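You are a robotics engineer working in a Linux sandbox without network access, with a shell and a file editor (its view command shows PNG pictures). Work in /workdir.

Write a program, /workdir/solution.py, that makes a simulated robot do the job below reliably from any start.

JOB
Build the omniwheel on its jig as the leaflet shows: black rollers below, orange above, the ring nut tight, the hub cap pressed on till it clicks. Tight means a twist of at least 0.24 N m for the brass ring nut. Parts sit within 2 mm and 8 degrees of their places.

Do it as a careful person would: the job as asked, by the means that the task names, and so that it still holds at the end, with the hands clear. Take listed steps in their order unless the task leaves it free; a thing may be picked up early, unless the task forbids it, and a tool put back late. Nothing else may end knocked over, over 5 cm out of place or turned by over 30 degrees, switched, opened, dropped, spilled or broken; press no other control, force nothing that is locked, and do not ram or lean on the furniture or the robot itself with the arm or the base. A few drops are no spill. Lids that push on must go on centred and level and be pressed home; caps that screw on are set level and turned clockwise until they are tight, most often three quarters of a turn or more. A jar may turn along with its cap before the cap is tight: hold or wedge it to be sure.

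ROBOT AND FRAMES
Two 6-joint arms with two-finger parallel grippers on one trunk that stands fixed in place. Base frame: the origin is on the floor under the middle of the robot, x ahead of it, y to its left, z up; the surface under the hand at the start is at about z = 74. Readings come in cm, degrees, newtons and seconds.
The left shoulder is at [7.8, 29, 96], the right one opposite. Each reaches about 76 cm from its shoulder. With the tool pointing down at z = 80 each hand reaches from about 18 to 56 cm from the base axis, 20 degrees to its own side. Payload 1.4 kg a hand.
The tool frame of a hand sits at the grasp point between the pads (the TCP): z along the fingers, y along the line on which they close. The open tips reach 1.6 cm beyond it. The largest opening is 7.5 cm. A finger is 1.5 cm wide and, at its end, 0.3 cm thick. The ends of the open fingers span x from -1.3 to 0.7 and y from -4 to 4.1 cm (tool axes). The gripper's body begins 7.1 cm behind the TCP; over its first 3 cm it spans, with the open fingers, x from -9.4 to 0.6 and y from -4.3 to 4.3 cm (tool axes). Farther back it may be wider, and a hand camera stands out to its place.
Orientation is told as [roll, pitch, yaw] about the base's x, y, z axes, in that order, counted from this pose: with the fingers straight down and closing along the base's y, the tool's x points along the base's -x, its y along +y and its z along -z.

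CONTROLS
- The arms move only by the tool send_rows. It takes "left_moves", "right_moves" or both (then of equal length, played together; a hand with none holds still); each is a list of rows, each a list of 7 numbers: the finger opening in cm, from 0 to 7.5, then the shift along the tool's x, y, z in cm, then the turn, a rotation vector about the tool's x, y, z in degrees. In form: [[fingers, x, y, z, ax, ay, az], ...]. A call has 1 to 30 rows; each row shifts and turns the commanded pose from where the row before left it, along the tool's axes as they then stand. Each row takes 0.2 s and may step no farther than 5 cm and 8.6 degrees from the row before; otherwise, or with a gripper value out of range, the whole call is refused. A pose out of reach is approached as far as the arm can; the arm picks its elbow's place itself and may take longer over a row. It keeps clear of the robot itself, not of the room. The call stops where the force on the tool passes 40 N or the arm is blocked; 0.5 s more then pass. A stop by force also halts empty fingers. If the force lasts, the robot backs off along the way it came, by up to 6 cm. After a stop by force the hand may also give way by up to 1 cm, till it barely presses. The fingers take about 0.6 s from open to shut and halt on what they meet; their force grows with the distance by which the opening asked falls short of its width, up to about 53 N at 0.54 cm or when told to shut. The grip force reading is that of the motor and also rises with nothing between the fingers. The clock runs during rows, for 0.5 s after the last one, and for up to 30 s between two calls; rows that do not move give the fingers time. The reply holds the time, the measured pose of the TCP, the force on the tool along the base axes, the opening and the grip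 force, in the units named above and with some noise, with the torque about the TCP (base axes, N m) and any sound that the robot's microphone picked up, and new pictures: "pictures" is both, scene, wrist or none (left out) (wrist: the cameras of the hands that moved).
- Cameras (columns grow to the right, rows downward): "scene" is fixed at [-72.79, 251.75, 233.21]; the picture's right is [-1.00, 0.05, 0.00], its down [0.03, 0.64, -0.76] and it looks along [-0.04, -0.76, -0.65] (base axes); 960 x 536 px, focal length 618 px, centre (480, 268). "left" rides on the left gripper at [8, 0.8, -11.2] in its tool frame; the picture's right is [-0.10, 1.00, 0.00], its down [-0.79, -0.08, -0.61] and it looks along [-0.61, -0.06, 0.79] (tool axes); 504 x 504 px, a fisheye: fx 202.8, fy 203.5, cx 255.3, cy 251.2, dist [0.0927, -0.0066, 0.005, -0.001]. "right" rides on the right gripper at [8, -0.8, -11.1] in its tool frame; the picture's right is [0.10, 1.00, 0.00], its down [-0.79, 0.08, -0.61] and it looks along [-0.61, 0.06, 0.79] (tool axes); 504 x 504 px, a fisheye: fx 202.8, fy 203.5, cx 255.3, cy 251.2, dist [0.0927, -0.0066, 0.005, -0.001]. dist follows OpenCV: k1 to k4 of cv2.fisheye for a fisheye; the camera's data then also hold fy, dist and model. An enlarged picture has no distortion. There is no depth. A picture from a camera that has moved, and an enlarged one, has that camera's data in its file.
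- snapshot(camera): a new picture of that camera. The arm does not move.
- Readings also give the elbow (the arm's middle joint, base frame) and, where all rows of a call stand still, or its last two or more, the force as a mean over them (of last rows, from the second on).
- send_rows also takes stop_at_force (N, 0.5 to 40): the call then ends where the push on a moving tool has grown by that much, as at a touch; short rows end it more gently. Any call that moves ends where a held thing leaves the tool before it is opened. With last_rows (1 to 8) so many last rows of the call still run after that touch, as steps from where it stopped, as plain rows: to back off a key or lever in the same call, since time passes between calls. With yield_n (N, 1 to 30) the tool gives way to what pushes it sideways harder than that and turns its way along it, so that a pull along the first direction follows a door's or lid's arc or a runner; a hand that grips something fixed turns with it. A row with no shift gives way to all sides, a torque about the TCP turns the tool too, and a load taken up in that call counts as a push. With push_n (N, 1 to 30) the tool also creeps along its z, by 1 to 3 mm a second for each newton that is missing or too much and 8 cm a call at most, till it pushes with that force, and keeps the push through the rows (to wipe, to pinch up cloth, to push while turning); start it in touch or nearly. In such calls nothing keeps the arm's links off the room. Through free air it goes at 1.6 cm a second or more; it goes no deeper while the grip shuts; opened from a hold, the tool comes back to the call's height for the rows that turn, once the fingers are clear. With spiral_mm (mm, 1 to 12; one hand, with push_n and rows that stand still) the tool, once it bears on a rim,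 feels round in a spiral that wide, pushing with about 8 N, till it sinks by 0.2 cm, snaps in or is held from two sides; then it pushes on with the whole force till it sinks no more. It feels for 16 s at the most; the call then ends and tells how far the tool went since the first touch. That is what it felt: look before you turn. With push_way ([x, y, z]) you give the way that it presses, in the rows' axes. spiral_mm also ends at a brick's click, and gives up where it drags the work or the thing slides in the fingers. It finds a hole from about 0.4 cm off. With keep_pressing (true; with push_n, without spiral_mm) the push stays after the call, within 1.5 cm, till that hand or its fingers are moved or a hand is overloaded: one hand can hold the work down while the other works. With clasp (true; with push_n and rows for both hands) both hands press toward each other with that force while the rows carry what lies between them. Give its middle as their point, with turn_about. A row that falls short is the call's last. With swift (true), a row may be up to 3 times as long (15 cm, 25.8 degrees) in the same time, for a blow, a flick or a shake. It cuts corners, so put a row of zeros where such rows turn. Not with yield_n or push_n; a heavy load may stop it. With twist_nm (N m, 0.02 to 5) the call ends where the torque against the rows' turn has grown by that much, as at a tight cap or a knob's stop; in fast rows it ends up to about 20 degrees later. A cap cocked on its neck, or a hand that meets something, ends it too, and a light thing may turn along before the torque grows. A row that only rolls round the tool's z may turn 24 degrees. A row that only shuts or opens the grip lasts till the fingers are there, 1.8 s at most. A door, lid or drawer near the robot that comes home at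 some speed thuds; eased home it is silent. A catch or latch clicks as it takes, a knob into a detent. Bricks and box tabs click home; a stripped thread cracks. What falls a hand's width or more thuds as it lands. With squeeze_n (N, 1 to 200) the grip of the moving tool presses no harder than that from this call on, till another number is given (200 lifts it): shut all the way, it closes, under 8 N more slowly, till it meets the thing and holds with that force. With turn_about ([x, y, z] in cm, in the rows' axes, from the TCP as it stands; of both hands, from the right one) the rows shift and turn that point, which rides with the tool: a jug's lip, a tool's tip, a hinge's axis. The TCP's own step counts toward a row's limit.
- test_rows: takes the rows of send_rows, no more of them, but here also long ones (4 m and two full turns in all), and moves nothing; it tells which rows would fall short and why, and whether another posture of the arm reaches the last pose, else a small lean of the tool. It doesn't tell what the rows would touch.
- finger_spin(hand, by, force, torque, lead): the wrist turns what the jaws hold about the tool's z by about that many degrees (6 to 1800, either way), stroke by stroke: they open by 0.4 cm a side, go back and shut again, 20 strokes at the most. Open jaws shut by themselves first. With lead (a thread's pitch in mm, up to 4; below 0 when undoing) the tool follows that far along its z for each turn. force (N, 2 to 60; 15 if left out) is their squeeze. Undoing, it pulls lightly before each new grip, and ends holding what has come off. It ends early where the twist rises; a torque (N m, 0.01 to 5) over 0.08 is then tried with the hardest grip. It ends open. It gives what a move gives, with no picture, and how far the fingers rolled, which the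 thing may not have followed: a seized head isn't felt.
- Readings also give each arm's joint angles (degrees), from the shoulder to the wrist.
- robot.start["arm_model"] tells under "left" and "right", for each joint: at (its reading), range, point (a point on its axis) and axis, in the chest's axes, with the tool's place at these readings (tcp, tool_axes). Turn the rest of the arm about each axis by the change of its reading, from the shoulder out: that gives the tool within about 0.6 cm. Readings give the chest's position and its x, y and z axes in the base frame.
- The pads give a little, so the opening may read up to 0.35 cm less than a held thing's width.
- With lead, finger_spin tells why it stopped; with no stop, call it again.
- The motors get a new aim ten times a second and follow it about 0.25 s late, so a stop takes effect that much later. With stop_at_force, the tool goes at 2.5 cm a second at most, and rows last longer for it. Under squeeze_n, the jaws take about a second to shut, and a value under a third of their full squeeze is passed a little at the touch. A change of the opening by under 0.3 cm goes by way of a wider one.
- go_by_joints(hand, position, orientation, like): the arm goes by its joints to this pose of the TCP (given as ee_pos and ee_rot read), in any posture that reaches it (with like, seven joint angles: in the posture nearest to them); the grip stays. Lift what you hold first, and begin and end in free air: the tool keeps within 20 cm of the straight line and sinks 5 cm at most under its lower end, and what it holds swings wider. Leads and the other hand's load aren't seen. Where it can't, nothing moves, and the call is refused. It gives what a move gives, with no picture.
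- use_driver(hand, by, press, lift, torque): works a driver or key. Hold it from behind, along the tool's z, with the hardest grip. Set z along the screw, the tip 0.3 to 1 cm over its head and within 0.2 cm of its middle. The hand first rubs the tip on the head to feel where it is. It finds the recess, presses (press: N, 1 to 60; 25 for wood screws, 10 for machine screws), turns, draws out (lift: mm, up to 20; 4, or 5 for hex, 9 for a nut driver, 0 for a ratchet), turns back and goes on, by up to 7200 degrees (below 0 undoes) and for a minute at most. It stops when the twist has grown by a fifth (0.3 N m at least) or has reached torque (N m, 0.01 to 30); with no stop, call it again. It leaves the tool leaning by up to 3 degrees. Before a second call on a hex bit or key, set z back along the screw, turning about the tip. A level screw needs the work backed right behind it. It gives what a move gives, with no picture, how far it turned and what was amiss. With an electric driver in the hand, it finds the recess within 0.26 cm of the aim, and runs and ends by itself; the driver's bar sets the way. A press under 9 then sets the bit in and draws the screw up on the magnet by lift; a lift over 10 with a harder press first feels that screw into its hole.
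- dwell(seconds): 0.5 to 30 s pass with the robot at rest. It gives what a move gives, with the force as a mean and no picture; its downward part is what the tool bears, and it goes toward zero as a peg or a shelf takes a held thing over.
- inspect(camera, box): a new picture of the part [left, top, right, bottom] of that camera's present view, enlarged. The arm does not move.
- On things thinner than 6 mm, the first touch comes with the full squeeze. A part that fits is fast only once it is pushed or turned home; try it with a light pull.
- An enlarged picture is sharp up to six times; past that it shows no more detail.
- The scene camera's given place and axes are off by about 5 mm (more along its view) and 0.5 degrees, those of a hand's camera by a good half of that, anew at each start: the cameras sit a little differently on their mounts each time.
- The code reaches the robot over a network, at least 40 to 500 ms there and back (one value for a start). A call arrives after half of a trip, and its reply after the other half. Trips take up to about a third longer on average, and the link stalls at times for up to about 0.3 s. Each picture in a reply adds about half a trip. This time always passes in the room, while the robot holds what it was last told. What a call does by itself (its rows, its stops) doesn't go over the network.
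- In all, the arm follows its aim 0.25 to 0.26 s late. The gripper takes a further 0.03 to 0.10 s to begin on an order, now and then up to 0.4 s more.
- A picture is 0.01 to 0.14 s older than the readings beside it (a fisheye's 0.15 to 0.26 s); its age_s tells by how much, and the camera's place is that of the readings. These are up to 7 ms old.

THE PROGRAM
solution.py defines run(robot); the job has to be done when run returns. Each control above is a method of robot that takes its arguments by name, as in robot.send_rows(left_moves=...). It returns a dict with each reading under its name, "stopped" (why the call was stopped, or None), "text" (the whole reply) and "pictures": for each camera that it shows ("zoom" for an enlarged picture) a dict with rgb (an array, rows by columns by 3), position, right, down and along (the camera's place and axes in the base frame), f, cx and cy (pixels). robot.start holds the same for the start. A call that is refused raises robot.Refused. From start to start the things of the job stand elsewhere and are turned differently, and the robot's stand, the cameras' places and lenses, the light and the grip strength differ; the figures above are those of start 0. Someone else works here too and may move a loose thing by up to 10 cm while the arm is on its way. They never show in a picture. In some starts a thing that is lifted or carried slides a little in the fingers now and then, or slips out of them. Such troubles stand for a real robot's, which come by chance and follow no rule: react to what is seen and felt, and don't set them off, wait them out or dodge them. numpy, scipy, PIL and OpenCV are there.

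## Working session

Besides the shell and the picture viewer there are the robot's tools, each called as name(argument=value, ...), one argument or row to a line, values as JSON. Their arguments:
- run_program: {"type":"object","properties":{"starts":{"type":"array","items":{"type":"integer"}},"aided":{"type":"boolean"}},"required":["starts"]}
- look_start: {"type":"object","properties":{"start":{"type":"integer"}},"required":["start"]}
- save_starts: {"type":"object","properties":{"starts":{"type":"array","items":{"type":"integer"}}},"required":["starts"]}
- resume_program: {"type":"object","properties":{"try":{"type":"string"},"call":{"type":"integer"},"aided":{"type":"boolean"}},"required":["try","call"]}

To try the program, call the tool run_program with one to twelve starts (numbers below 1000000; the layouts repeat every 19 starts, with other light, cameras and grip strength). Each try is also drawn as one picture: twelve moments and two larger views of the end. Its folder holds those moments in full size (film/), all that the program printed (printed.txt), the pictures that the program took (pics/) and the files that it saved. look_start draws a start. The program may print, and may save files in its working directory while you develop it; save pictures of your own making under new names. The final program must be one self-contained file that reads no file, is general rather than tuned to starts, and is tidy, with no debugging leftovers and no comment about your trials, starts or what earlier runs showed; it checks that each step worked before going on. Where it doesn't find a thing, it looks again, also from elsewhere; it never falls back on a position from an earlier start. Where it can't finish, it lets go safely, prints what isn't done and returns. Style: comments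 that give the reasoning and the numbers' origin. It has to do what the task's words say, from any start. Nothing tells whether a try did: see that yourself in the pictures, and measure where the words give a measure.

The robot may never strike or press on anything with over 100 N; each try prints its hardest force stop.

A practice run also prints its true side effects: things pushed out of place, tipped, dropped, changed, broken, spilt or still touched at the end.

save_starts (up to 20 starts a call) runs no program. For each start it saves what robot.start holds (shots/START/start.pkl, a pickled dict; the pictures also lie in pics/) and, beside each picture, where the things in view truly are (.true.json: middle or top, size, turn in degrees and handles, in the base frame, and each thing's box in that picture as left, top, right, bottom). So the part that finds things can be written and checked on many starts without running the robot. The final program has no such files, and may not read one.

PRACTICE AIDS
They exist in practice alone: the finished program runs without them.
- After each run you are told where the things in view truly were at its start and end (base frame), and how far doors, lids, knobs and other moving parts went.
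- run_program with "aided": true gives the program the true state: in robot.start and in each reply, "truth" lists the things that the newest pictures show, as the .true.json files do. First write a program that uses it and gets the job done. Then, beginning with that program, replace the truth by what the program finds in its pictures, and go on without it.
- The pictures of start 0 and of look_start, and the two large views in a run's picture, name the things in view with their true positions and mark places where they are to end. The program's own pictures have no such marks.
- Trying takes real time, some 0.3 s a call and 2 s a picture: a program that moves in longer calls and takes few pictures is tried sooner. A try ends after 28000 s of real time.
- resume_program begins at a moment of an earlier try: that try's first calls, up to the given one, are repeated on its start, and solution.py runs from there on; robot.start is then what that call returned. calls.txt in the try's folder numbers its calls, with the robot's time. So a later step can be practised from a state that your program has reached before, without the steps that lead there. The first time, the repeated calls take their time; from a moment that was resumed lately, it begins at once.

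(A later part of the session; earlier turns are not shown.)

```bash
cd /workdir && cat src/g_cell.py
```

```text
# ---------------------------------------------------------------- the work cell: getting about and finding things

def tool_turn(heading, pitch, lean=0.0, spin=0.0):
    """The tool pointing down, then tipped forward by pitch along the heading and sideways by lean."""
    return rz(heading) @ ry(-pitch) @ rx(lean) @ rz(spin) @ DOWN


def heading_to(arm, point):
    return np.degrees(np.arctan2(point[1] - arm.base[1], point[0] - arm.base[0]))


def with_camera_at(arm, eye, turn):
    return shift(*eye) @ turn @ shift(*-arm.mount[:3, 3])


def looking_at(arm, point, distance, pitch, lean=0.0):
    """A tool pose whose camera has the point at this distance, in the part of its view clear of the fingers."""
    turn = tool_turn(heading_to(arm, point), pitch, lean)
    return with_camera_at(arm, point - distance * (turn @ ry(-10))[:3, 2], turn)


def screened(eyes, point, bodies):
    """How much of a small thing at this point the bodies hide from each eye."""
    rim = point + np.c_[polar(1, range(0, 360, 60)), np.zeros(6)]
    sight = rim + unit(eyes[..., None, None, :] - rim) * np.arange(1.5, 14, 0.5)[:, None, None]
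    return (clearance(sight, bodies) < 0.1).any(-2).mean(-1)


def raised(pose, height):
    return shift(z=height) @ pose


def most_like(poses, pose):
    """That one of the poses which is turned most nearly like this one."""
    return poses[np.argmax((poses[:, :3, :3] * pose[:3, :3]).sum((1, 2)))]


def placed(poses, points):
    """The points as each of the poses carries them."""
    return points @ np.swapaxes(poses[..., :3, :3], -1, -2) + poses[..., None, :3, 3]


def grid_cells(points):
    cells = np.round((points[..., :2] - GRID[0, 0, :2]) / GRID_STEP).astype(int)
    return tuple(np.moveaxis(np.clip(cells, 0, np.array(GRID.shape[:2]) - 1), -1, 0))


def widened(heights, margin):
    size = 2 * round(margin / GRID_STEP) + 1
    return cv2.dilate(heights, cv2.getStructuringElement(cv2.MORPH_ELLIPSE, (size, size)))


# Camera x, y, z, pitch and heading for the left hand; the right one mirrors them.
SURVEY = [(34, 14, 104, 22, -25), (27, 12, 102, 5, -35), (30, 34, 104, 8, 10), (46, 36, 98, 36, 8), (44, 16, 98, 38, -18)]
HEADROOM = 1.2
GOOD_SUPPORT = 0.42     # right fits have 0.6 to 0.8, wrong ones 0.3 at most
# Standard deviations of a pose, along and about x, y, z.
UNTRAINED_ARM = np.array([2, 2, 2, 5, 5, 10])
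TRAINED_ARM = np.array([0.15, 0.15, 0.12, 0.4, 0.4, 0.4])
ON_THE_TABLE = np.array([1, 1, 0.12, 0.5, 0.5, 10])
ON_SOMETHING = np.array([1, 1, 0.8, 10, 10, 10])


def coloured(arm, views, kind, pose, others):
    """The share of this kind's colour where the pictures would show it at this pose."""
    pixels = np.concatenate([colour_masks(view, arm.mat)[kind.colour][own_pixels(view, kind.shape, pose, others)] for view in views])
    return pixels.sum() / max(pixels.size, 30)


class Thing:
    def __init__(self, kind, fit):
        self.kind, self.pose, self.covariance = kind, fit.pose, fit.covariance
        self.seat = None        # the number of its seat, once it is fitted
        self.setbacks, self.tried_grips, self.laid_ready, self.doubted = 0, [], False, False

    @property
    def body(self):
        return self.kind.shape, self.pose

    @property
    def middle(self):
        return apply(self.pose, self.kind.shape.middle)

    @property
    def look(self):
        ups = (self.pose @ self.kind.turns)[:, 2, :3]
        return max(self.kind.looks, key=lambda look: (ups @ look.poses[0, 2, :3]).max())

    @property
    def lean(self):
        """The turn by which it is off level."""
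        ups = (self.pose @ self.kind.turns @ inv(self.look.poses[0]))[:, :3, 2]
        return np.degrees(np.cross([0, 0, 1], ups[ups[:, 2].argmax()]))

    @property
    def place(self):
        """The point on which it stands."""
        return self.middle - apply(rz(yaw_of(self.pose @ inv(self.look.poses[0]))) @ self.look.poses[0], self.kind.shape.middle)

    @property
    def table_height(self):
        """Far out, the arm finds the table up to 4 mm higher than it is."""
        return np.clip(self.place[2], TABLE_Z, TABLE_Z + 0.4)


class Cell:
    """The two arms and what is known of the table. One arm works at a time; the other waits at its side."""

    def __init__(self, robot):
        self.arms = [Arm(robot, "left"), Arm(robot, "right")]
        self.working = None
        self.things = []
        self.held, self.in_hand, self.grip = None, None, None
        self.clutter = np.full(GRID.shape[:2], 10.0)    # heights of everything that has no model

    @property
    def jig(self):
        return self.things[0]

    def every(self, kind):
        return [thing for thing in self.things if thing.kind is kind]

    def wheel(self):
        return [thing for thing in self.things if thing.seat is not None]

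    def loose(self):
        return [thing for thing in self.things if thing.kind.grips and thing.seat is None]

    def bodies(self, *left_out):
        return [thing.body for thing in self.things if thing is not self.held and thing not in left_out]

    def nearer_arm(self, point):
        return min(self.arms, key=lambda arm: norm(point - arm.base) - 4 * (arm is self.working))

    # ---- getting about

    def roof(self, *left_out):
        """The height over the table above which the hand is free, with 1.5 cm to spare at the sides."""
        heights = self.clutter.copy()
        for shape, pose in self.bodies(*left_out):
            points = apply(pose, shape.edges[:, :3])
            np.maximum.at(heights, grid_cells(points), points[:, 2] - TABLE_Z)
        return widened(heights, 1.5)

    def lift_needed(self, arm, tools):
        skin = [finger_skin(arm.gap), finger_skin(max(arm.opening, arm.gap)), PALM_SKIN]
        if self.held:
            skin.append(apply(self.in_hand, self.held.kind.shape.edges[::5, :3]))
        points = placed(np.asarray(tools), np.vstack(skin))
        return np.maximum((self.roof()[grid_cells(points)] + TABLE_Z + HEADROOM - points[..., 2]).max(-1), 0)

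    def _route(self, arm, goal, descent, detour):
        """Straight up till the hand is free, across by the joints, and straight down."""
        start = arm.pose
        rise, fall = np.maximum(self.lift_needed(arm, [start, goal]), [0, descent]) + detour
        first, last = arm.joints_for(raised(start, rise)), arm.joints_for(raised(goal, fall))
        way = [arm.true_frames(joints)[-1] for joints in np.linspace(first, last, int(np.abs(last - first).max() / 2) + 2)]
        lifts = np.pad(self.lift_needed(arm, way), 1)
        lifts = np.minimum(np.maximum.accumulate(lifts)[2:], np.maximum.accumulate(lifts[::-1])[:1:-1])
        legs = [[arm.joints_for(raised(tool, lift)) for tool, lift in zip(way, lifts)] + [last]]
        if rise > 0:
            legs.insert(0, arm.line(start, raised(start, rise)))
        if fall > 0:
            legs.append(arm.line(raised(goal, fall), goal))
        return legs

    def check_held(self, arm):
        if self.held and arm.gap < self.grip.width - 0.6:
            raise Slipped()

    def move(self, arm, goal, descent=0.0):
        """Where something unseen stops the arm, it tries again higher up."""
        for detour in (0, 4, 8):
            reply = arm.follow(*self._route(arm, goal, descent, detour), stride=2.2 if self.held else 4)
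            self.check_held(arm)
            if not reply["stopped"]:
                if arm.adrift:
                    arm.anchor()
                return
        raise Unfinished("the %s arm's way is blocked" % arm.name)

    def park(self, arm):
        self.move(arm, shift(22, 42 * arm.side, 98) @ tool_turn(35 * arm.side, 10))

    def travel(self, arm, goal, descent=0.0):
        if arm is not self.working:
            self.park(self.arms[arm is self.arms[0]])
            self.working = arm
            arm.anchor()
        self.move(arm, goal, descent)

    # ---- looking

    def viewpoint(self, arm, point, distance, lean=None, screens=()):
        """A pose within reach and clear of everything, from which the point is seen near, from well above and past the screens."""
        choices = np.array(list(product(distance + np.arange(0, 25, 3), range(-30, 66, 5), (0, -25, 25) if lean is None else [lean])))
        tools = np.array([looking_at(arm, point, *choice) for choice in choices])
        cramped = np.maximum(5 - arm.room(arm.joints_for(tools)).min(1), 0) + self.lift_needed(arm, tools)
        costs = np.abs(choices - [0, 15, 0]) @ [1, 0.3, 0.2] + 20 * cramped + 40 * screened((tools @ arm.mount)[:, :3, 3], point, screens)
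        tool = tools[np.argmin(costs)]
        return raised(tool, self.lift_needed(arm, tool))

    def look(self, arm, point, radius, within, lean=None, screens=()):
        """An enlarged picture of this ball. The hand moves only if it has to, or if a lean is asked for."""
        if lean is not None or not arm.sees(point, radius, within) or screened(arm.camera.pose[:3, 3], point, screens) > 0.2:
            self.travel(arm, self.viewpoint(arm, point, min(0.8 * within, 28), lean, screens))
        return arm.zoom((point, radius))

    def fit_look(self, view, shape, look, place, others):
        fit = best_fit(view, shape, shift(*place) @ look.poses, ON_SOMETHING, 2.2, others)
        # One picture tells little of the distance; it is exact once the thing is known to lie on the table.
        level = rz(yaw_of(fit.pose @ inv(look.poses[0]))) @ look.poses[0]
        middle = apply(level, shape.middle)
        there = view.on_plane(view.pixels(apply(fit.pose, shape.middle)), TABLE_Z + middle[2])
        level = shift(*(there - middle)) @ level
        if clearance(apply(level, shape.edges[:, :3]), others).min() > -0.1:
            on_table = fit_pose(view, shape, level, ON_THE_TABLE, others)
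            if on_table.support > 0.8 * fit.support:
                return on_table
        return fit

    def measure(self, view, kind, place, others):
        """The best fit of a thing of this kind, however it lies, within about 2 cm of the place."""
        fits = {look: self.fit_look(view, kind.shape, look, place, others) for look in kind.looks}
        return fits[max(fits, key=lambda look: fits[look].support - look.rarity)]

    def refine(self, arm, view, thing):
        """Brings the thing's pose up to date from a new picture. False if it is no longer there."""
        kind, others = thing.kind, self.bodies(thing)
        fit = fit_pose(view, kind.shape, thing.pose, thing.covariance + np.diag(TRAINED_ARM ** 2), others, 0.3)
        if fit.support < GOOD_SUPPORT + 0.1:
            fresh = self.measure(view, kind, thing.place, others)
            if fresh.support > fit.support + 0.03:
                fit = fresh
        # The few edges of a small part may fit by chance, so its colour has to show too.
        there = fit.support > GOOD_SUPPORT - 0.04 and (kind.shape.radius > 3 or coloured(arm, [view], kind, fit.pose, others) > 0.35)
        if there:
            thing.pose, thing.covariance = fit.pose, fit.covariance
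        return there

    # ---- the jig as the arms' common landmark

    def find_jig(self, arm, glance):
        """The first sight of the jig. Its pose, set level on the table, defines the frame in which both arms work."""
        look = FIXED_JIG.looks[0]
        for place in likely_places([glance], FIXED_JIG.colour, look)[:3]:
            view = arm.zoom((place + [0, 0, 1], 10))
            eye = view.pose[:3, 3]
            poses = np.concatenate([shift(*(eye + (place - eye) * stretch)) @ look.poses for stretch in (1, 0.93, 1.07)])
            fit = best_of(fit_pose(view, JIG, start, UNTRAINED_ARM, reach=0.45) for start in slide_search(view, JIG, poses, 3))
            if fit.support > GOOD_SUPPORT:
                if not self.things:
                    level = shift(*fit.pose[:2, 3], TABLE_Z) @ rz(wrapped(yaw_of(fit.pose), 180))
                    self.things.append(Thing(FIXED_JIG, Fit(level, np.zeros((6, 6)))))
                known = self.jig.pose
                arm.learn(fit.pose @ rz(180 * (fit.pose[:3, 0] @ known[:3, 0] < 0)), known)
                return

    def sight_jig(self, arm):
        jig = self.jig
        if arm.sees(jig.middle, 5, 55, clear=0.6):
            view = arm.zoom((jig.middle, 9))
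            fit = best_fit(view, JIG, jig.pose[None], 0.3 * UNTRAINED_ARM, 1.5, self.bodies(jig))
            if fit.support > GOOD_SUPPORT:
                arm.learn(fit.pose, jig.pose)

    # ---- finding the parts

    def glance_round(self, arm):
        taken = []
        for x, y, z, pitch, heading in SURVEY:
            self.travel(arm, with_camera_at(arm, (x, arm.side * y, z), tool_turn(arm.side * heading, pitch)))
            glance = arm.glance()
            taken.append((glance, arm.joints, arm.play))
            if arm.sightings:
                self.sight_jig(arm)
            else:
                self.find_jig(arm, glance)
        if not arm.sightings:
            raise Unfinished("the %s hand's camera can't find the jig" % arm.name)
        if len(arm.sightings) <= len(SURVEY):
            for lean in (-25, 25):
                self.travel(arm, self.viewpoint(arm, self.jig.middle, 22, lean))
                self.sight_jig(arm)
        for glance, joints, play in taken:
            glance.view.move(arm.true_frames(joints, play)[-1] @ arm.mount @ inv(glance.view.pose))
        return [glance for glance, _, _ in taken]

    def leads(self, glances, kind, spare):
        """The likeliest looks and places of the missing things of this kind: on the table, or on the wheel."""
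        faces = [apply(part.pose, part.kind.shape.edges[:, :3])[:, 2].max() for part in self.wheel() if part.kind.shape in (GREY, WHITE)]
        leads = []
        for look in [look for look in kind.looks if look.spots]:
            # A fallen part's patch of colour is less telling, so there all that is known is left out.
            known = self.bodies() if look.rarity else [thing.body for thing in self.every(kind)]
            places = list(likely_places(glances, kind.colour, look, look.floors, known=known)[:kind.count - len(self.every(kind)) + spare])
            if faces:
                floors = max(faces) - TABLE_Z + np.arange(0, 4.5 if kind.count == 1 else 0.5, 0.85)
                over_wheel = norm(GRID - self.jig.pose[:3, 3]) < DISC_RADIUS
                places += list(likely_places(glances, kind.colour, look, floors, over_wheel, known)[:1])
            leads += [(look, place) for place in places]
        return leads

    def follow_up(self, kind, look, place):
        """Notes the thing if an enlarged picture shows it near this place. In doubt, the hand goes closer for another."""
        arm, others = self.arms[int(place[1] < 0)], self.bodies()
        for within, lean in ((42, None), (22, 10)):
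            view = self.look(arm, place + apply(look.poses[0], kind.shape.middle), kind.shape.radius + 2, within, lean, others)
            fit = self.measure(view, kind, place, others)
            known = any(norm(fit.pose[:3, 3] - thing.pose[:3, 3]) < 1.4 for thing in self.every(kind))
            if known or coloured(arm, [view], kind, fit.pose, others) < 0.45:
                return
            if not GOOD_SUPPORT - 0.12 < fit.support < GOOD_SUPPORT + 0.06:
                break
        if fit.support > GOOD_SUPPORT:
            self.things.append(Thing(kind, fit))

    def identify(self, glances, kinds, spare=4):
        """Takes a closer look at the likeliest places for the things that are still missing."""
        leads = {kind: self.leads(glances, kind, spare) for kind in kinds if len(self.every(kind)) < kind.count}
        while any(leads.values()):
            batch = []
            for kind in leads:
                known = self.every(kind)
                fresh = [(look, place) for look, place in leads[kind] if all(norm((place - thing.middle)[:2]) > 1.4 for thing in known)]
                missing = kind.count - len(known)
                batch += [(kind, *lead) for lead in fresh[:missing]]
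                leads[kind] = fresh[missing:] if missing else []
            side = self.working.side
            for lead in sorted(batch, key=lambda lead: lead[2][1] * side < 0):
                self.follow_up(*lead)

    def carve_clutter(self, glances):
        """A place is free where any picture shows the mat, or a known thing, through it."""
        free = np.zeros((len(LEVELS), *GRID.shape[:2]), bool)
        for glance in glances:
            known = (glance.masks["green"] | outlines_of(glance.view, self.bodies())) & glance.sight
            free |= [from_above(glance.view, [known], level)[0] > 0.9 for level in LEVELS]
        free[:, GRID_X < 24] = True     # the mat ends there, in front of the robot
        # Each picture's error shaves a little off, about 1 cm in all.
        self.clutter = widened(np.r_[0, LEVELS[1:], 15][np.cumprod(~free, axis=0).sum(0)], 1.0)

    def survey(self):
        glances = []
        for arm in sorted(self.arms, key=lambda arm: arm is not self.working):
            for x in (21, 27, 33) if arm.mount is arm.told_mount else ():
                arm.opening = WIDEST
                self.travel(arm, shift(x, 22 * arm.side, 88) @ tool_turn(0, -22))
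                if arm.find_mount():
                    break
            glances += self.glance_round(arm)
        self.identify(glances, SEARCH_ORDER)
        self.carve_clutter(glances)
        # A dark part on the jig is easily missed, and the wheel would bury it.
        if any(len(self.every(kind)) < kind.count for kind in LEAFLET):
            self.search_near(SEARCH_ORDER, self.jig.middle)

    def search_near(self, kinds, point):
        """Looks round this point for the missing things of these kinds."""
        arm, glances = self.nearer_arm(point), []
        for lean in (-20, 20):
            self.travel(arm, self.viewpoint(arm, point, 27, lean, self.bodies()))
            glances.append(arm.glance())
        self.identify(glances, kinds, spare=2)
```

```bash
cd /workdir && cat src/f_arm.py; cat mk.sh dev_head.py dev_run.py x7.py ev.sh
```

```text
# ---------------------------------------------------------------- the arms

# Joint ranges and link lengths are those of the robot's arm model. The elbow's range begins where it is straight,
# and that of the first joint ends where the arm would meet the trunk.
JOINT_RANGE = np.array([[-148, 70], [-88, 118], [13.8, 175], [-88, 88], [2, 178], [-118, 118]])
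UPPER_ARM, FOREARM, FOREARM_RISE, WRIST_LINK = 26.4, 24.5, 6.0, 7.4
FULL_SPAN = UPPER_ARM + np.hypot(FOREARM, FOREARM_RISE)
WRIST_TO_TOOL = ry(90) @ shift(4.4, 0, 16.63)
# Rough masses (link, kg, centre): they only have to tell how a joint's load changes with the posture.
LINK_MASSES = [(1, 1.3, [0, 0, 13]), (2, 0.9, [12, 0, 5]), (3, 0.45, [5, 0, 5]), (4, 0.35, [2, 0, 0]),
               (5, 0.7, [8, 0, -0.7])]
SOFTNESS = np.degrees(1 / np.array([80, 80, 80, 10, 10, 10]))    # degrees per N m, from the torque readings
FRICTION_LAG = np.array([0.2, 0.55, 0.25, 0.27, 0.33, 0.3])       # degrees by which a joint stops short of its aim
BASE_PLAY = 0.14    # the first joint carries no weight, so it trails its motor by this many degrees
# The arm's errors: base pose (6), joint offsets (6), give in degrees per N m (6), pose of the hand on the wrist (6).
# The usual values and their spread come from pictures of a fixed object taken in many postures.
USUAL_ERRORS = np.r_[0, 0, 0.35, 0, -0.95, 0,  0, 0.95, 0, 0, 0, 0,
                     0, 0.03, 0, 0.55, 1.1, 0,  0.05, 0, 0.05, -0.13, -0.38, 0]
ERROR_SPREAD = np.r_[3, 3, 0.25, 0.25, 0.25, 4,  0.01, 0.45, 0.35, 0.3, 3, 3,
                     0.01, 0.03, 0.05, 0.2, 0.3, 0.15,  0.06, 0.03, 0.06, 0.1, 0.1, 0.05]
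# Each degree of offset in the wrist's pitch comes with this shift of the whole arm, which takes most of it back.
TRIM = np.array([0.365, 0, -0.12])
PITCH_ERROR = 4 * np.r_[TRIM, np.eye(21)[6]]
ERROR_PRIOR = np.linalg.inv(np.diag(ERROR_SPREAD ** 2) + np.outer(PITCH_ERROR, PITCH_ERROR))


def link_frames(side, joints):
    """The frames after each joint, and the tool's. side: 1 left, -1 right."""
    frames = [shift(6, 30 * side, 96) @ rz(-side * joints[0])]
    for link in (shift(2) @ ry(joints[1]), shift(z=UPPER_ARM) @ ry(joints[2] - 90),
                 shift(FOREARM, 0, FOREARM_RISE) @ ry(joints[3]), shift(WRIST_LINK) @ rz(side * (joints[4] - 90)),
                 rx(-side * joints[5]), WRIST_TO_TOOL):
        frames.append(frames[-1] @ link)
    return np.array(frames)


def joint_axes(side, frames):
    return frames[range(6), :3, [2, 1, 1, 1, 2, 0]] * np.array([-side, 1, 1, 1, side, -side])[:, None]


def joint_loads(side, joints):
    frames = link_frames(side, joints)
    moments = np.zeros((6, 3))
    for link, mass, centre in LINK_MASSES:
        levers = apply(frames[link], centre) - frames[:link + 1, :3, 3]
        moments[:link + 1, :2] += 0.0981 * mass * levers[:, 1::-1] * [-1, 1]
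    return (moments * joint_axes(side, frames)).sum(1)


def least_slack(trim):
    """The elbow takes up the arm's trim r. With the span u short of full, that costs r^2 / 4u of reach,
    so stretching any further than this gains nothing."""
    return 0.6 * norm(trim) + 0.1


def solve_joints(side, tools, trim=None):
    """The inverse of link_frames for one or many tool poses. Out of reach, the arm comes out stretched."""
    wrist = tools @ inv(WRIST_TO_TOOL)
    x, y, z = np.moveaxis(wrist[..., :3, 3] - [6, 30 * side, 96], -1, 0)
    heading = np.arctan2(y, x)
    c, s = np.cos(heading)[..., None], np.sin(heading)[..., None]
    ahead, aside = c * wrist[..., 0, :] + s * wrist[..., 1, :], c * wrist[..., 1, :] - s * wrist[..., 0, :]
    dip = np.arctan2(-wrist[..., 2, 0], ahead[..., 0])
    swing, roll = np.arcsin(np.clip(aside[..., 0], -1, 1)), np.arctan2(-aside[..., 2], aside[..., 1])
    out, up = np.hypot(x, y) - 2 - WRIST_LINK * np.cos(dip), z + WRIST_LINK * np.sin(dip)
    span, forearm = np.hypot(out, up), np.hypot(FOREARM, FOREARM_RISE)
    if trim is not None:
        slack, along = FULL_SPAN - span, (out * np.cos(heading) * trim[0] + up * trim[2]) / span
        span = FULL_SPAN - np.maximum((slack + np.sqrt(np.maximum(slack ** 2 - along ** 2, 0))) / 2, least_slack(trim))

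    def corner(a, b, opposite):
        return np.arccos(np.clip((a ** 2 + b ** 2 - opposite ** 2) / (2 * a * b), -1, 1))

    shoulder = np.arctan2(out, up) - corner(span, UPPER_ARM, forearm)
    elbow = np.pi - corner(UPPER_ARM, forearm, span) + np.arctan2(FOREARM_RISE, FOREARM)
    return np.degrees(np.stack([-side * heading, shoulder, elbow, dip + np.pi / 2 - shoulder - elbow,
                                np.pi / 2 + side * swing, -side * roll], -1))


def camera_pose(picture):
    pose = shift(*picture["position"])
    pose[:3, :3] = Rotation.from_matrix(np.c_[picture["right"], picture["down"], picture["along"]]).as_matrix()
    return pose


class Arm:
    """One arm. Poses are true ones, as far as the arm has learnt its errors; joints are the motors' readings."""

    def __init__(self, robot, name):
        self.robot, self.name, self.side = robot, name, 1 if name == "left" else -1
        self.base = np.array([6, 30 * self.side, 96])
        self.errors, self.sightings = USUAL_ERRORS.copy(), []
        self.joints, self.play, self.opening, self.burden, self.mat = None, 0.0, WIDEST, 0.0, None
        self.read(robot.start)
        self.lens = robot.start["pictures"][name]
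        self.aim = self.told_pose       # the commanded pose, from which the next row counts
        self.adrift = False             # whether that pose is known only roughly
        self.told_mount = inv(self.told_pose) @ camera_pose(self.lens)
        self.mount = self.told_mount

    # ---- where the tool is

    def read(self, reply):
        # The joint angles give the finer orientation, the tool's reading the finer position.
        told = link_frames(self.side, np.delete(reply[self.name + "_joint angles"], 2))[-1]
        told[:3, 3] = reply[self.name + "_ee_pos"]
        self.pass_through(solve_joints(self.side, told))
        self.gap = reply[self.name + "_finger_gap"]
        self.force = np.array(reply[self.name + "_wrist_force"])
        self.torque = np.array(reply[self.name + "_ft_torque"])
        return reply

    def pass_through(self, joints):
        if self.joints is not None:
            self.play = np.clip(self.play + self.joints[0] - joints[0], -BASE_PLAY, BASE_PLAY)
        self.joints = joints

    def _ends(self):
        base = shift(*self.base)
        return nudged(base, self.errors[:6]) @ inv(base), nudged(np.eye(4), self.errors[18:])

    def _bend(self, loads):
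        return self.errors[6:12] + self.errors[12:18] * loads

    @property
    def trim(self):
        return USUAL_ERRORS[:3] + TRIM * self.errors[9]

    def _stretch(self, frames):
        """The direction from shoulder to wrist, the trim along it, and how far the span is short of full."""
        span = frames[3, :3, 3] - frames[1, :3, 3]
        return unit(span), self.trim @ unit(span), max(FULL_SPAN - norm(span), 0.8 * least_slack(self.trim))

    def true_frames(self, joints, play=0.0):
        base, hand = self._ends()
        bend = self._bend(joint_loads(self.side, joints)) + [play, 0, 0, 0, 0, 0]
        frames = base @ link_frames(self.side, joints + bend)
        direction, along, slack = self._stretch(frames)
        frames[3:, :3, 3] -= direction * along ** 2 / (4 * slack)
        frames[-1] = frames[-1] @ hand
        return frames

    @property
    def told_pose(self):
        return link_frames(self.side, self.joints)[-1]

    @property
    def pose(self):
        return self.true_frames(self.joints, self.play)[-1]

    def joints_for(self, tools):
        """The joint readings at which the tool has this pose. Many poses share one estimate of the give."""
        base, hand = self._ends()
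        bent = solve_joints(self.side, inv(base) @ tools @ inv(hand), self.trim)
        joints = bent - self._bend(np.array([0, 10, 5.5, 0.8, 0, 0]))
        return bent - self._bend(joint_loads(self.side, joints)) if joints.ndim == 1 else joints

    def room(self, joints):
        """Degrees from each joint to the nearer end of its range."""
        low = JOINT_RANGE[:, 0] + np.eye(6)[2] * (2 * np.degrees(np.arccos(1 - least_slack(self.trim) / FULL_SPAN)) + 1)
        return np.minimum(joints - low, JOINT_RANGE[:, 1] - joints)

    def learn(self, seen, true, weights=np.ones(6)):
        """Refits the errors, given that what this arm sees at one pose truly has the other."""
        others = [s for s in self.sightings if np.abs(s[0] - self.joints).max() > 5 or (s[-1] != weights).any()]
        self.sightings = others + [(self.joints, self.play, inv(self.pose) @ seen, true, weights)]
        for _ in range(4 if len(self.sightings) < 10 else 1):
            matrix, vector = ERROR_PRIOR, ERROR_PRIOR @ (USUAL_ERRORS - self.errors)
            for joints, play, in_tool, goal, weight in self.sightings:
                frames = self.true_frames(joints, play)
                there, tool_axes = frames[-1] @ in_tool, frames[-1, :3, :3].T

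                def turns(axes, pivots):
                    return np.c_[np.radians(np.cross(axes, there[:3, 3] - pivots)), axes]

                by_joint = turns(joint_axes(self.side, frames), frames[:6, :3, 3])
                slopes = np.vstack([np.eye(3, 6), turns(np.eye(3), self.base), by_joint,
                                    by_joint * joint_loads(self.side, joints)[:, None],
                                    tool_axes @ np.eye(3, 6), turns(tool_axes, frames[-1, :3, 3])])
                # What the model leaves unexplained is about 0.7 mm and 0.2 degrees; far more counts for less.
                miss, scale = difference(there, goal), weight / np.repeat([0.07, 0.2], 3)
                scale = scale ** 2 / np.sqrt(1 + (norm(miss * scale) / 5) ** 2)
                matrix, vector = matrix + slopes * scale @ slopes.T, vector + slopes * scale @ miss
            self.errors = self.errors + np.linalg.solve(matrix, vector)

    # ---- pictures

    def _view(self, picture):
        self.pass_through(solve_joints(self.side, camera_pose(picture) @ inv(self.told_mount)))
        tool = self.pose
        return View(picture, tool @ self.mount, hand_bodies(tool, self.gap))

    def glance(self):
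        glance = Glance(self._view(self.robot.snapshot(camera=self.name)["pictures"][self.name]))
        self.mat = glance.mat
        return glance

    @property
    def camera(self):
        tool = self.pose
        return Camera(self.lens, tool @ self.mount, hand_bodies(tool, self.gap))

    def sees(self, centre, radius, within, clear=0.9):
        """Whether this ball is near enough, this much clear of the hand, and seen from well above."""
        camera = self.camera
        pixels = camera.pixels(camera.facing(centre, np.r_[circle(radius), circle(radius / 3)]))
        sight = centre - camera.pose[:3, 3]
        if norm(sight) > within or unit(sight)[2] > -0.6 or not camera.shows(pixels).all():
            return False
        return open_sight(camera)[tuple(pixels.astype(int).T[::-1])].mean() > clear

    def zoom(self, *balls):
        """An enlarged picture of these balls, each a centre and a radius."""
        camera = self.camera
        pixels = camera.pixels(np.vstack([camera.facing(centre, circle(radius)) for centre, radius in balls]))
        half = np.clip(np.ptp(pixels, axis=0).max() / 2, camera.size[0] / 12, 150)     # sharp up to six times
        middle = np.clip((pixels.min(0) + pixels.max(0)) / 2, half, camera.size - half)
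        box = [int(v) for v in (*(middle - half), *(middle + half))]
        return self._view(self.robot.inspect(camera=self.name, box=box)["pictures"]["zoom"])

    def find_mount(self):
        """The camera sits a little off its told place; the open fingers in its picture tell how."""
        picture = self.robot.inspect(camera=self.name, box=[140, 140, 370, 370])["pictures"]["zoom"]
        view = View(picture, self.told_mount, [(PALM, np.eye(4))])
        fit = best_of(fit_pose(view, OPEN_FINGERS, np.eye(4), [0.5] * 6, reach=reach) for reach in (0.25, 0.5, 0.9))
        if fit.support > 0.55:
            self.mount = inv(fit.pose) @ self.told_mount
        return fit.support > 0.55

    # ---- moves

    def send(self, aims, **options):
        """Plays a row for each of these aims. Rows count to two decimals, so the aim is kept track of in the same way."""
        rows = []
        for aim in aims:
            step = np.round(difference(np.eye(4), inv(self.aim) @ aim), 2)
            self.aim = self.aim @ nudged(np.eye(4), step)
            rows.append([round(float(self.opening), 2), *step.tolist()])
        fell_short = False
        for first in range(0, len(rows), 30):
            reply = self.read(self.robot.send_rows(**{self.name + "_moves": rows[first:first + 30]}, **options))
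            fell_short |= "out of reach" in reply["text"]
            if reply["stopped"]:
                break
        if reply["stopped"] or fell_short:
            self.aim, self.adrift = self.told_pose, True
        return reply

    def anchor(self):
        """A stop sets the aims of both arms to about where they are. An absolute move on the spot makes it known exactly."""
        pose = self.told_pose
        angles = Rotation.from_matrix((pose @ DOWN)[:3, :3]).as_euler("xyz", degrees=True)
        with suppress(self.robot.Refused):
            reply = self.read(self.robot.go_by_joints(hand=self.name, position=pose[:3, 3].tolist(), orientation=angles.tolist(),
                                                      like=np.insert(self.joints, 2, 0).tolist()))
            self.aim, self.adrift = pose, bool(reply["stopped"])

    def _steps_along(self, postures):
        tools = [link_frames(self.side, joints)[-1] for joints in postures]
        return np.array([difference(np.eye(4), inv(a) @ b) for a, b in zip(tools, tools[1:])])

    def _paced(self, path, stride, swing):
        """Postures along the path, one for each row."""
        fine = np.vstack([path[:1]] + [np.linspace(a, b, int(np.abs(b - a).max() / 3) + 2)[1:] for a, b in zip(path, path[1:])])
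        steps = self._steps_along(fine)
        # The angle by which the elbow takes up the trim changes by 1 degree a row at most, however fast the arm goes.
        stretches = [self._stretch(link_frames(self.side, joints)) for joints in fine]
        taken_up = np.degrees([along * np.sqrt(2 / (FULL_SPAN * slack)) for _, along, slack in stretches])
        effort = np.r_[0, np.cumsum(np.max([norm(steps[:, :3]) / stride, norm(steps[:, 3:]) / swing, np.abs(np.diff(taken_up)) / 0.9,
                                            np.abs(np.diff(fine, axis=0)).max(1) / 12], axis=0))]
        marks = np.linspace(0, effort[-1], int(effort[-1]) + 2)
        return np.stack([np.interp(marks, effort, column) for column in fine.T], 1)

    def strain(self, joints, lift):
        """How far beyond these joints the aim has to lie for the tool to push up by so many newtons."""
        frames = link_frames(self.side, joints)
        levers = np.cross(joint_axes(self.side, frames), apply(frames[-1], [0, 0, 1]) - frames[:6, :3, 3])[:, 2] / 100
        return (SOFTNESS + self.errors[12:18]) * levers * lift

    def follow(self, *legs, stride=3.5, swing=8.2, press=0.0, lead=0.0, **options):
        """Goes through each leg's joint readings in rows of at most stride cm and swing degrees, with a row of rest
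        between the legs. press: the downward force. lead: how far the aim runs ahead of the joints, till the last row."""
        postures = [solve_joints(self.side, self.aim)]
        for leg in legs:
            leg = [joints + lead + self.strain(joints, self.burden - press) for joints in leg]
            postures += list(self._paced(np.r_[postures[-1:], np.clip(leg, *JOINT_RANGE.T)], stride, swing))
        if np.any(lead):
            postures += [postures[-1], postures[-1] - lead]
        for joints in postures:
            if abs(joints[0] - postures[-1][0]) > 4 * BASE_PLAY:
                self.pass_through(joints)
        return self.send([link_frames(self.side, joints)[-1] for joints in postures[2:]], **options)

    def line(self, start, goal):
        """Joint readings along the straight way between two poses."""
        way = difference(start, goal)
        count = int(max(norm(way[:3]) / 0.8, norm(way[3:]) / 4)) + 1
        return [self.joints_for(nudged(start, way * (k + 1) / count)) for k in range(count)]

    def glide(self, goal, stride=0.6, **options):
        """A short straight move, with the aim ahead of each joint by as much as friction holds it back."""
        path = np.array(self.line(self.pose, goal))
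        # The first motor has to cross its play to move the arm; once the arm is there, it rests in the middle of it.
        path[:, 0] += 0.8 * np.clip(3 * (path[-1, 0] - self.joints[0] - self.play), -BASE_PLAY, BASE_PLAY)
        return self.follow(path, stride=stride, lead=FRICTION_LAG * np.tanh((path[-1] - self.joints) / 0.22), **options)

    def settle(self, goal, tolerance=0.07, stride=0.6):
        """Brings the tool to a pose in free air and tells how far off it ends. Each move scatters by about 1 mm, so it may take a few."""
        for _ in range(7):
            miss = difference(goal, self.pose)
            if norm(miss[:2]) < tolerance and abs(miss[2]) < 0.14 and norm(miss[3:]) < 0.8:
                break
            self.glide(goal, stride)
            if self.pose[2, 3] > goal[2, 3] + 0.6:      # something holds it up
                break
        return norm(difference(goal, self.pose)[:3])

    def set_fingers(self, opening, **options):
        self.opening = min(opening, WIDEST)
        return self.send([self.aim] * 2, **options)
#!/bin/sh
cd /workdir && cat src/[a-y]_*.py dev_head.py dev_run.py "$@" > solution.py && python -c "import solution"


# ================================================================ development only
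import pickle, time, traceback, sys, os
np.set_printoptions(precision=2, suppress=True, linewidth=200)
LOG = []; BUDGET = 1400
NOTES = open('notes.txt', 'w') if os.getcwd() != '/workdir' else sys.stdout
SPY = None
class Spy:
    def __init__(s, robot):
        global SPY
        s.r = robot; s.start = robot.start; s.Refused = robot.Refused; s.n = 0; s.clock = 0; s.wait = 0; SPY = s; s.t0 = time.time(); s.pic = 0
    def __getattr__(s, name):
        def call(**kw):
            if s.n >= BUDGET: raise RuntimeError('call budget used up')
            t = time.time(); r = getattr(s.r, name)(**kw); s.wait += time.time() - t; s.n += 1; s.clock = r.get('clock', s.clock)
            LOG.append(('call', s.n, name, kw, {k: v for k, v in r.items() if k != 'pictures'}))
            if r.get('stopped'): note('   STOPPED', r['stopped'])
            if 'out of reach' in r['text']: note('!short')
            for k in r:
                if 'sound' in k or 'hear' in k: note('   SOUND', k, r[k])
            return r
        return call
def note(*a):
    print('[%d %.0f]' % (SPY.n, SPY.clock) if SPY else '', *[round(float(x), 2) if isinstance(x, (float, np.floating)) else x for x in a], file=NOTES, flush=True)
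def dump():
    pickle.dump(LOG, open('log.pkl', 'wb'))
def _named(): return {k: v for k, v in globals().items() if isinstance(v, (Kind, Shape))}
def save_obj(obj, name):
    ids = {id(v): k for k, v in _named().items()}
    class P(pickle.Pickler):
        def persistent_id(s, o):
            if isinstance(o, Spy): return 'SPY'
            if isinstance(o, type) and globals().get(o.__name__) is o: return o.__name__
            return ids.get(id(o))
    with open(name, 'wb') as f: P(f).dump(obj)
def load_obj(name):
    class U(pickle.Unpickler):
        def persistent_load(s, k): return globals()[k]
    return U(open(name, 'rb')).load()
def _view_state(v):
    d = {k: x for k, x in v.__dict__.items() if k not in ('smooth', 'slope_x', 'slope_y')}; d['rgb'] = cv2.imencode('.png', v.rgb)[1]; return d
def _view_restore(v, d):
    View.__init__(v, dict(rgb=cv2.imdecode(d['rgb'], 1), f=d['focal'][0], fy=d['focal'][1], cx=d['centre'][0] + .5, cy=d['centre'][1] + .5, dist=d['fisheye']), d['pose'], d['hand'])
View.__getstate__ = _view_state; View.__setstate__ = _view_restore
def _arm_state(a):
    d = dict(a.__dict__); d['lens'] = {k: v for k, v in a.lens.items() if k != 'rgb'}; return d
def _arm_restore(a, d): a.__dict__.update(d); a.lens['rgb'] = np.zeros((504, 504, 3), np.uint8)
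Arm.__getstate__ = _arm_state; Arm.__setstate__ = _arm_restore
def drawn(view, items, others=(), text=''):
    im = view.rgb.copy()
    for k, (sh, T) in enumerate(items):
        e = visible_edges(view, sh, T, [b for j, b in enumerate(items) if j != k] + list(others), most=900)
        for u in view.pixels(apply(T, e[:, :3])): cv2.circle(im, (int(u[0] * 16), int(u[1] * 16)), 10, [(255, 255, 0), (255, 0, 255), (0, 255, 255), (255, 0, 0)][k % 4], -1, cv2.LINE_AA, 4)
    im = np.ascontiguousarray(im[::-1, ::-1]); cv2.putText(im, text, (5, 30), 0, 0.55, (255, 255, 255), 1, cv2.LINE_AA); return im
def shot(tag, view, items, others=(), text=''):
    cv2.imwrite('o%03d_%s.jpg' % (view.n, tag.replace(' ', '_')), drawn(view, items, others, text)[..., ::-1])
FITS = []
_fit_pose = fit_pose
def fit_pose(*a, **k):
    f = _fit_pose(*a, **k); FITS.append(f); del FITS[:-20]; return f
def wrap(cls, name):
    def deco(fn):
        old = getattr(cls, name); setattr(cls, name, lambda *a, **k: fn(old, *a, **k))
    return deco
@wrap(Arm, 'learn')
def _(old, arm, seen, true, *a):
    before = arm.pose; old(arm, seen, true, *a)
    note('  learn', arm.name, len(arm.sightings), 'miss', difference(true, seen), 'left', difference(true, arm.pose @ inv(before) @ seen), 'd4', arm.errors[9])
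@wrap(Arm, 'find_mount')
def _(old, arm):
    r = old(arm); note('mount', arm.name, r, max(f.support for f in FITS[-3:]), difference(arm.told_mount, arm.mount)); return r
@wrap(Cell, 'measure')
def _(old, c, view, kind, place, others):
    b = old(c, view, kind, place, others)
    note(' measure', kind.name, c.working.name, place, b.pose[:3, 3], 'tilt', tilt_of(b.pose), 'sup', b.support, 'col', coloured(c.working, [view], kind, b.pose, others))
    if SPY:
        shot('measure', view, [(kind.shape, b.pose)], others, '%s %.2f' % (kind.name, b.support))
        save_obj((c.working.mat, view, kind, 0, place, others, b), 'm%03d.pkl' % SPY.n)
    return b
@wrap(Cell, 'refine')
def _(old, c, arm, view, thing):
    was = thing.pose; cov = thing.covariance; del FITS[:]; r = old(c, arm, view, thing); s = max(f.support for f in FITS)
    note(' refine', thing.kind.name, arm.name, r, 'sup', s, 'moved', difference(was, thing.pose), 'at', thing.pose[:3, 3])
    if SPY:
        shot('refine', view, [thing.body], c.bodies(thing), '%s %.2f %s' % (thing.kind.name, s, r))
        save_obj((arm.mat, view, thing.kind, was, cov, c.bodies(thing), thing.pose), 'r%03d.pkl' % SPY.n)
    return r
@wrap(Cell, 'carve_clutter')
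def _(old, c, glances):
    old(c, glances)
    if SPY: save_obj([g.view for g in glances], 'glances%03d.pkl' % SPY.n)
def lean_of(T): return 'p%.0f/r%.0f' % (np.degrees(np.arcsin(-T[2, 0])), np.degrees(np.arcsin(T[2, 1])))
_make_plan = make_plan
def make_plan(c, thing, target, *a, **k):
    t = time.time(); r = _make_plan(c, thing, target, *a, **k); p, q = r or (None, None)
    if SPY:
        note('PLAN', thing.kind.name, thing.pose[:3, 3], *(['NONE'] if not p else [p.arm.name, 'w', p.grip.width, 'open', p.opening, 'drop', q.drop, lean_of(p.tool), lean_of(q.tool), 'seat', q.seat, target.seats[q.seat][:3, 3] - c.things[0].pose[:3, 3]]), '%.1fs' % (time.time() - t))
        save_obj((c, thing, target), 'plan%03d.pkl' % SPY.n)
    return r
@wrap(Arm, 'glide')
def _(old, arm, goal, *a, **k):
    d = difference(arm.pose, goal); q0 = arm.joints; r = old(arm, goal, *a, **k); e = difference(goal, arm.pose)
    LOG.append(('glide', SPY.n if SPY else 0, arm.side, q0, arm.joints_for(goal), arm.joints, arm.burden, d, e, k))
    note('    glide', d[:3], 'err', e[:3], 'rot', norm(e[3:]), 'F', arm.force, 'Tz', arm.torque[2]); return r
@wrap(Assembler, 'height_in_seat')
def _(old, c, arm, seat):
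    r = old(c, arm, seat); note('  HEIGHT', r); return r
@wrap(Assembler, 'line_up')
def _(old, c, arm, seat, **k):
    r = old(c, arm, seat, **k)
    if r is None: note('!lineup none')
    else:
        S = c.seats_of(c.held.kind)[seat]; d = difference(r[0] @ c.in_hand, arm.pose @ c.in_hand)
        note('  LINE at', d[:3] @ S[:3, :3], d[3:] @ S[:3, :3], 'drop', r[1])
    return r
@wrap(Assembler, 'lower')
def _(old, c, arm, goal, drop):
    n = SPY.n; r = old(c, arm, goal, drop); note('  lowered', r, arm.pose[2, 3] - goal[2, 3], 'wiggles', SPY.n - n - sum(l[0] == 'glide' and l[1] > n for l in LOG)); return r
@wrap(Assembler, 'sits')
def _(old, c, arm, views, part):
    r = old(c, arm, views, part); b = best_of(FITS[-3:])
    note('  sits' if r else '!doubt', part.kind.name, part.seat, FITS[-4].support, b.support, difference(np.eye(4), inv(part.pose) @ b.pose))
    if not r and SPY: save_obj((c, arm, views, part), 'sits%03d.pkl' % SPY.n)
    return r
@wrap(Assembler, 'work_on')
def _(old, c, kind):
    save_obj(c, 'state%03d.pkl' % SPY.n)
    try: old(c, kind)
    except Slipped: note('!SLIPPED', c.working.pose[:3, 3], c.working.gap); raise
    finally: dump()
    save_obj(c, 'state%03d.pkl' % SPY.n)
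@wrap(Arm, 'set_fingers')
def _(old, arm, opening, **k):
    r = old(arm, opening, **k); note('   fingers', opening, '->', arm.gap, r[arm.name + '_gripper_force']); return r
@wrap(Assembler, 'pick_up')
def _(old, c, thing, pick):
    r = old(c, thing, pick)
    if not r: note('!nopick')
    return r
@wrap(Assembler, 'survey')
def _(old, c):
    old(c); note('!survey lacks', *[k.name for k in SEARCH_ORDER if len(c.every(k)) < k.count])
@wrap(Assembler, 'sight_held')
def _(old, c, view, tool):
    was = c.in_hand; del FITS[:]; r = old(c, view, tool); note('  held', r, 'sup', max(f.support for f in FITS), 'off', difference(was, c.in_hand), 'gap', c.working.gap)
    if SPY: shot('work', view, [t.body for t in [c.jig] + c.wheel()] + [(c.held.kind.shape, tool @ c.in_hand)])
    return r
@wrap(Assembler, 'sight_work')
def _(old, c, view, doubtful=None):
    if SPY: save_obj((c, view, doubtful), 'h%03d_%d.pkl' % (SPY.n, view.n) if view.n != SPY.n else 'h%03d.pkl' % SPY.n)
    del FITS[:]; r = old(c, view, doubtful); P = raised(c.jig.pose, 4)
    note('  work', r is not None, 'sup', np.array([f.support for f in FITS]), 'off', r is not None and difference(P, r @ P))
    if SPY: shot('work', view, [t.body for t in [c.jig] + c.wheel()])
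    return r
@wrap(View, '__init__')
def _(old, v, *a):
    old(v, *a); v.n = SPY.n if SPY else 0
@wrap(Assembler, 'insert')
def _(old, c, arm, place):
    if SPY: save_obj((c, arm, place), 'inst%03d.pkl' % SPY.n)
    r = old(c, arm, place)
    if not r: note('!NOT INSERTED')
    return r
@wrap(Assembler, 'finish_off')
def _(old, c, thing, seat):
    if SPY: save_obj((c, thing, seat), 'fin%03d.pkl' % SPY.n)
    old(c, thing, seat); note('INSTALLED' if thing.seat is not None else 'NOT SEATED', thing.kind.name)
@wrap(Assembler, 'sight_nut')
def _(old, c, arm, nut):
    r = old(c, arm, nut); note('NUT', r[1], best_of(FITS[-2:]).support, tilt_of(nut.pose)); return r
@wrap(Arm, 'follow')
def _(old, arm, *legs, **k):
    r = old(arm, *legs, **k)
    if k.get('press'): note('    push', k['press'], 'F', arm.force, 'T', arm.torque, 'yaw', yaw_of(arm.pose @ rz(90)), 'lag', difference(arm.aim, arm.told_pose), 'z', arm.pose[2, 3], 'gap', arm.gap)
    return r
_widest_stroke = widest_stroke
def widest_stroke(c, nut):
    r = _widest_stroke(c, nut); note('!stroke', r[0].name, 180 - tilt_of(r[1].tool), r[2] - r[3]); return r
_reach_over = reach_over
def reach_over(c, thing):
    r = _reach_over(c, thing); note('REACH', thing.kind.name, thing.middle, 'axis', wrapped(yaw_of(thing.pose) - heading_to(c.nearer_arm(thing.middle), thing.middle), 180), r and (r[0].name, 180 - tilt_of(r[1]), r[2])); return r
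@wrap(Assembler, 'right_wheel')
def _(old, c, arm):
    note('!right_wheel'); n = SPY.n; save_obj(c, 'rw%03d.pkl' % n); old(c, arm); note('  righted' if SPY.n > n + 3 else '  upright', [(round(f.support, 2), round(tilt_of(f.pose), 1)) for f in FITS[-4:]])
def resumed(robot, path):
    o = load_obj('/workdir/runs/' + path); c = o[0] if isinstance(o, tuple) else o
    c.__class__ = Assembler; robot.n = int(''.join(filter(str.isdigit, path.split('/')[-1])))
    return o
def run(robot):
    global NOTES
    NOTES = open('notes.txt', 'w')
    robot = Spy(robot)
    try: main(robot)
    except Exception: print(traceback.format_exc()[-250:]); traceback.print_exc(file=NOTES)
    note('END real %.0f wait %.0f' % (time.time() - robot.t0, robot.wait))
    dump()
def main(robot):
    do_job(Assembler(robot), robot)
#!/bin/sh
for d in runs/$1_start*; do echo "== $d $(grep "push 3 " $d/notes.txt | tail -1 | sed 's/.*T \(\[[^]]*\]\).*/\1/')"; grep -E '!|SOUND|NOT |STOP' $d/notes.txt | grep -v -E 'stroke|torque grew|lacks$|held thing' | cut -c1-80 | sed 's/  */ /g' | tr '\n' ';'; echo; done; python t24.py $1 4
```

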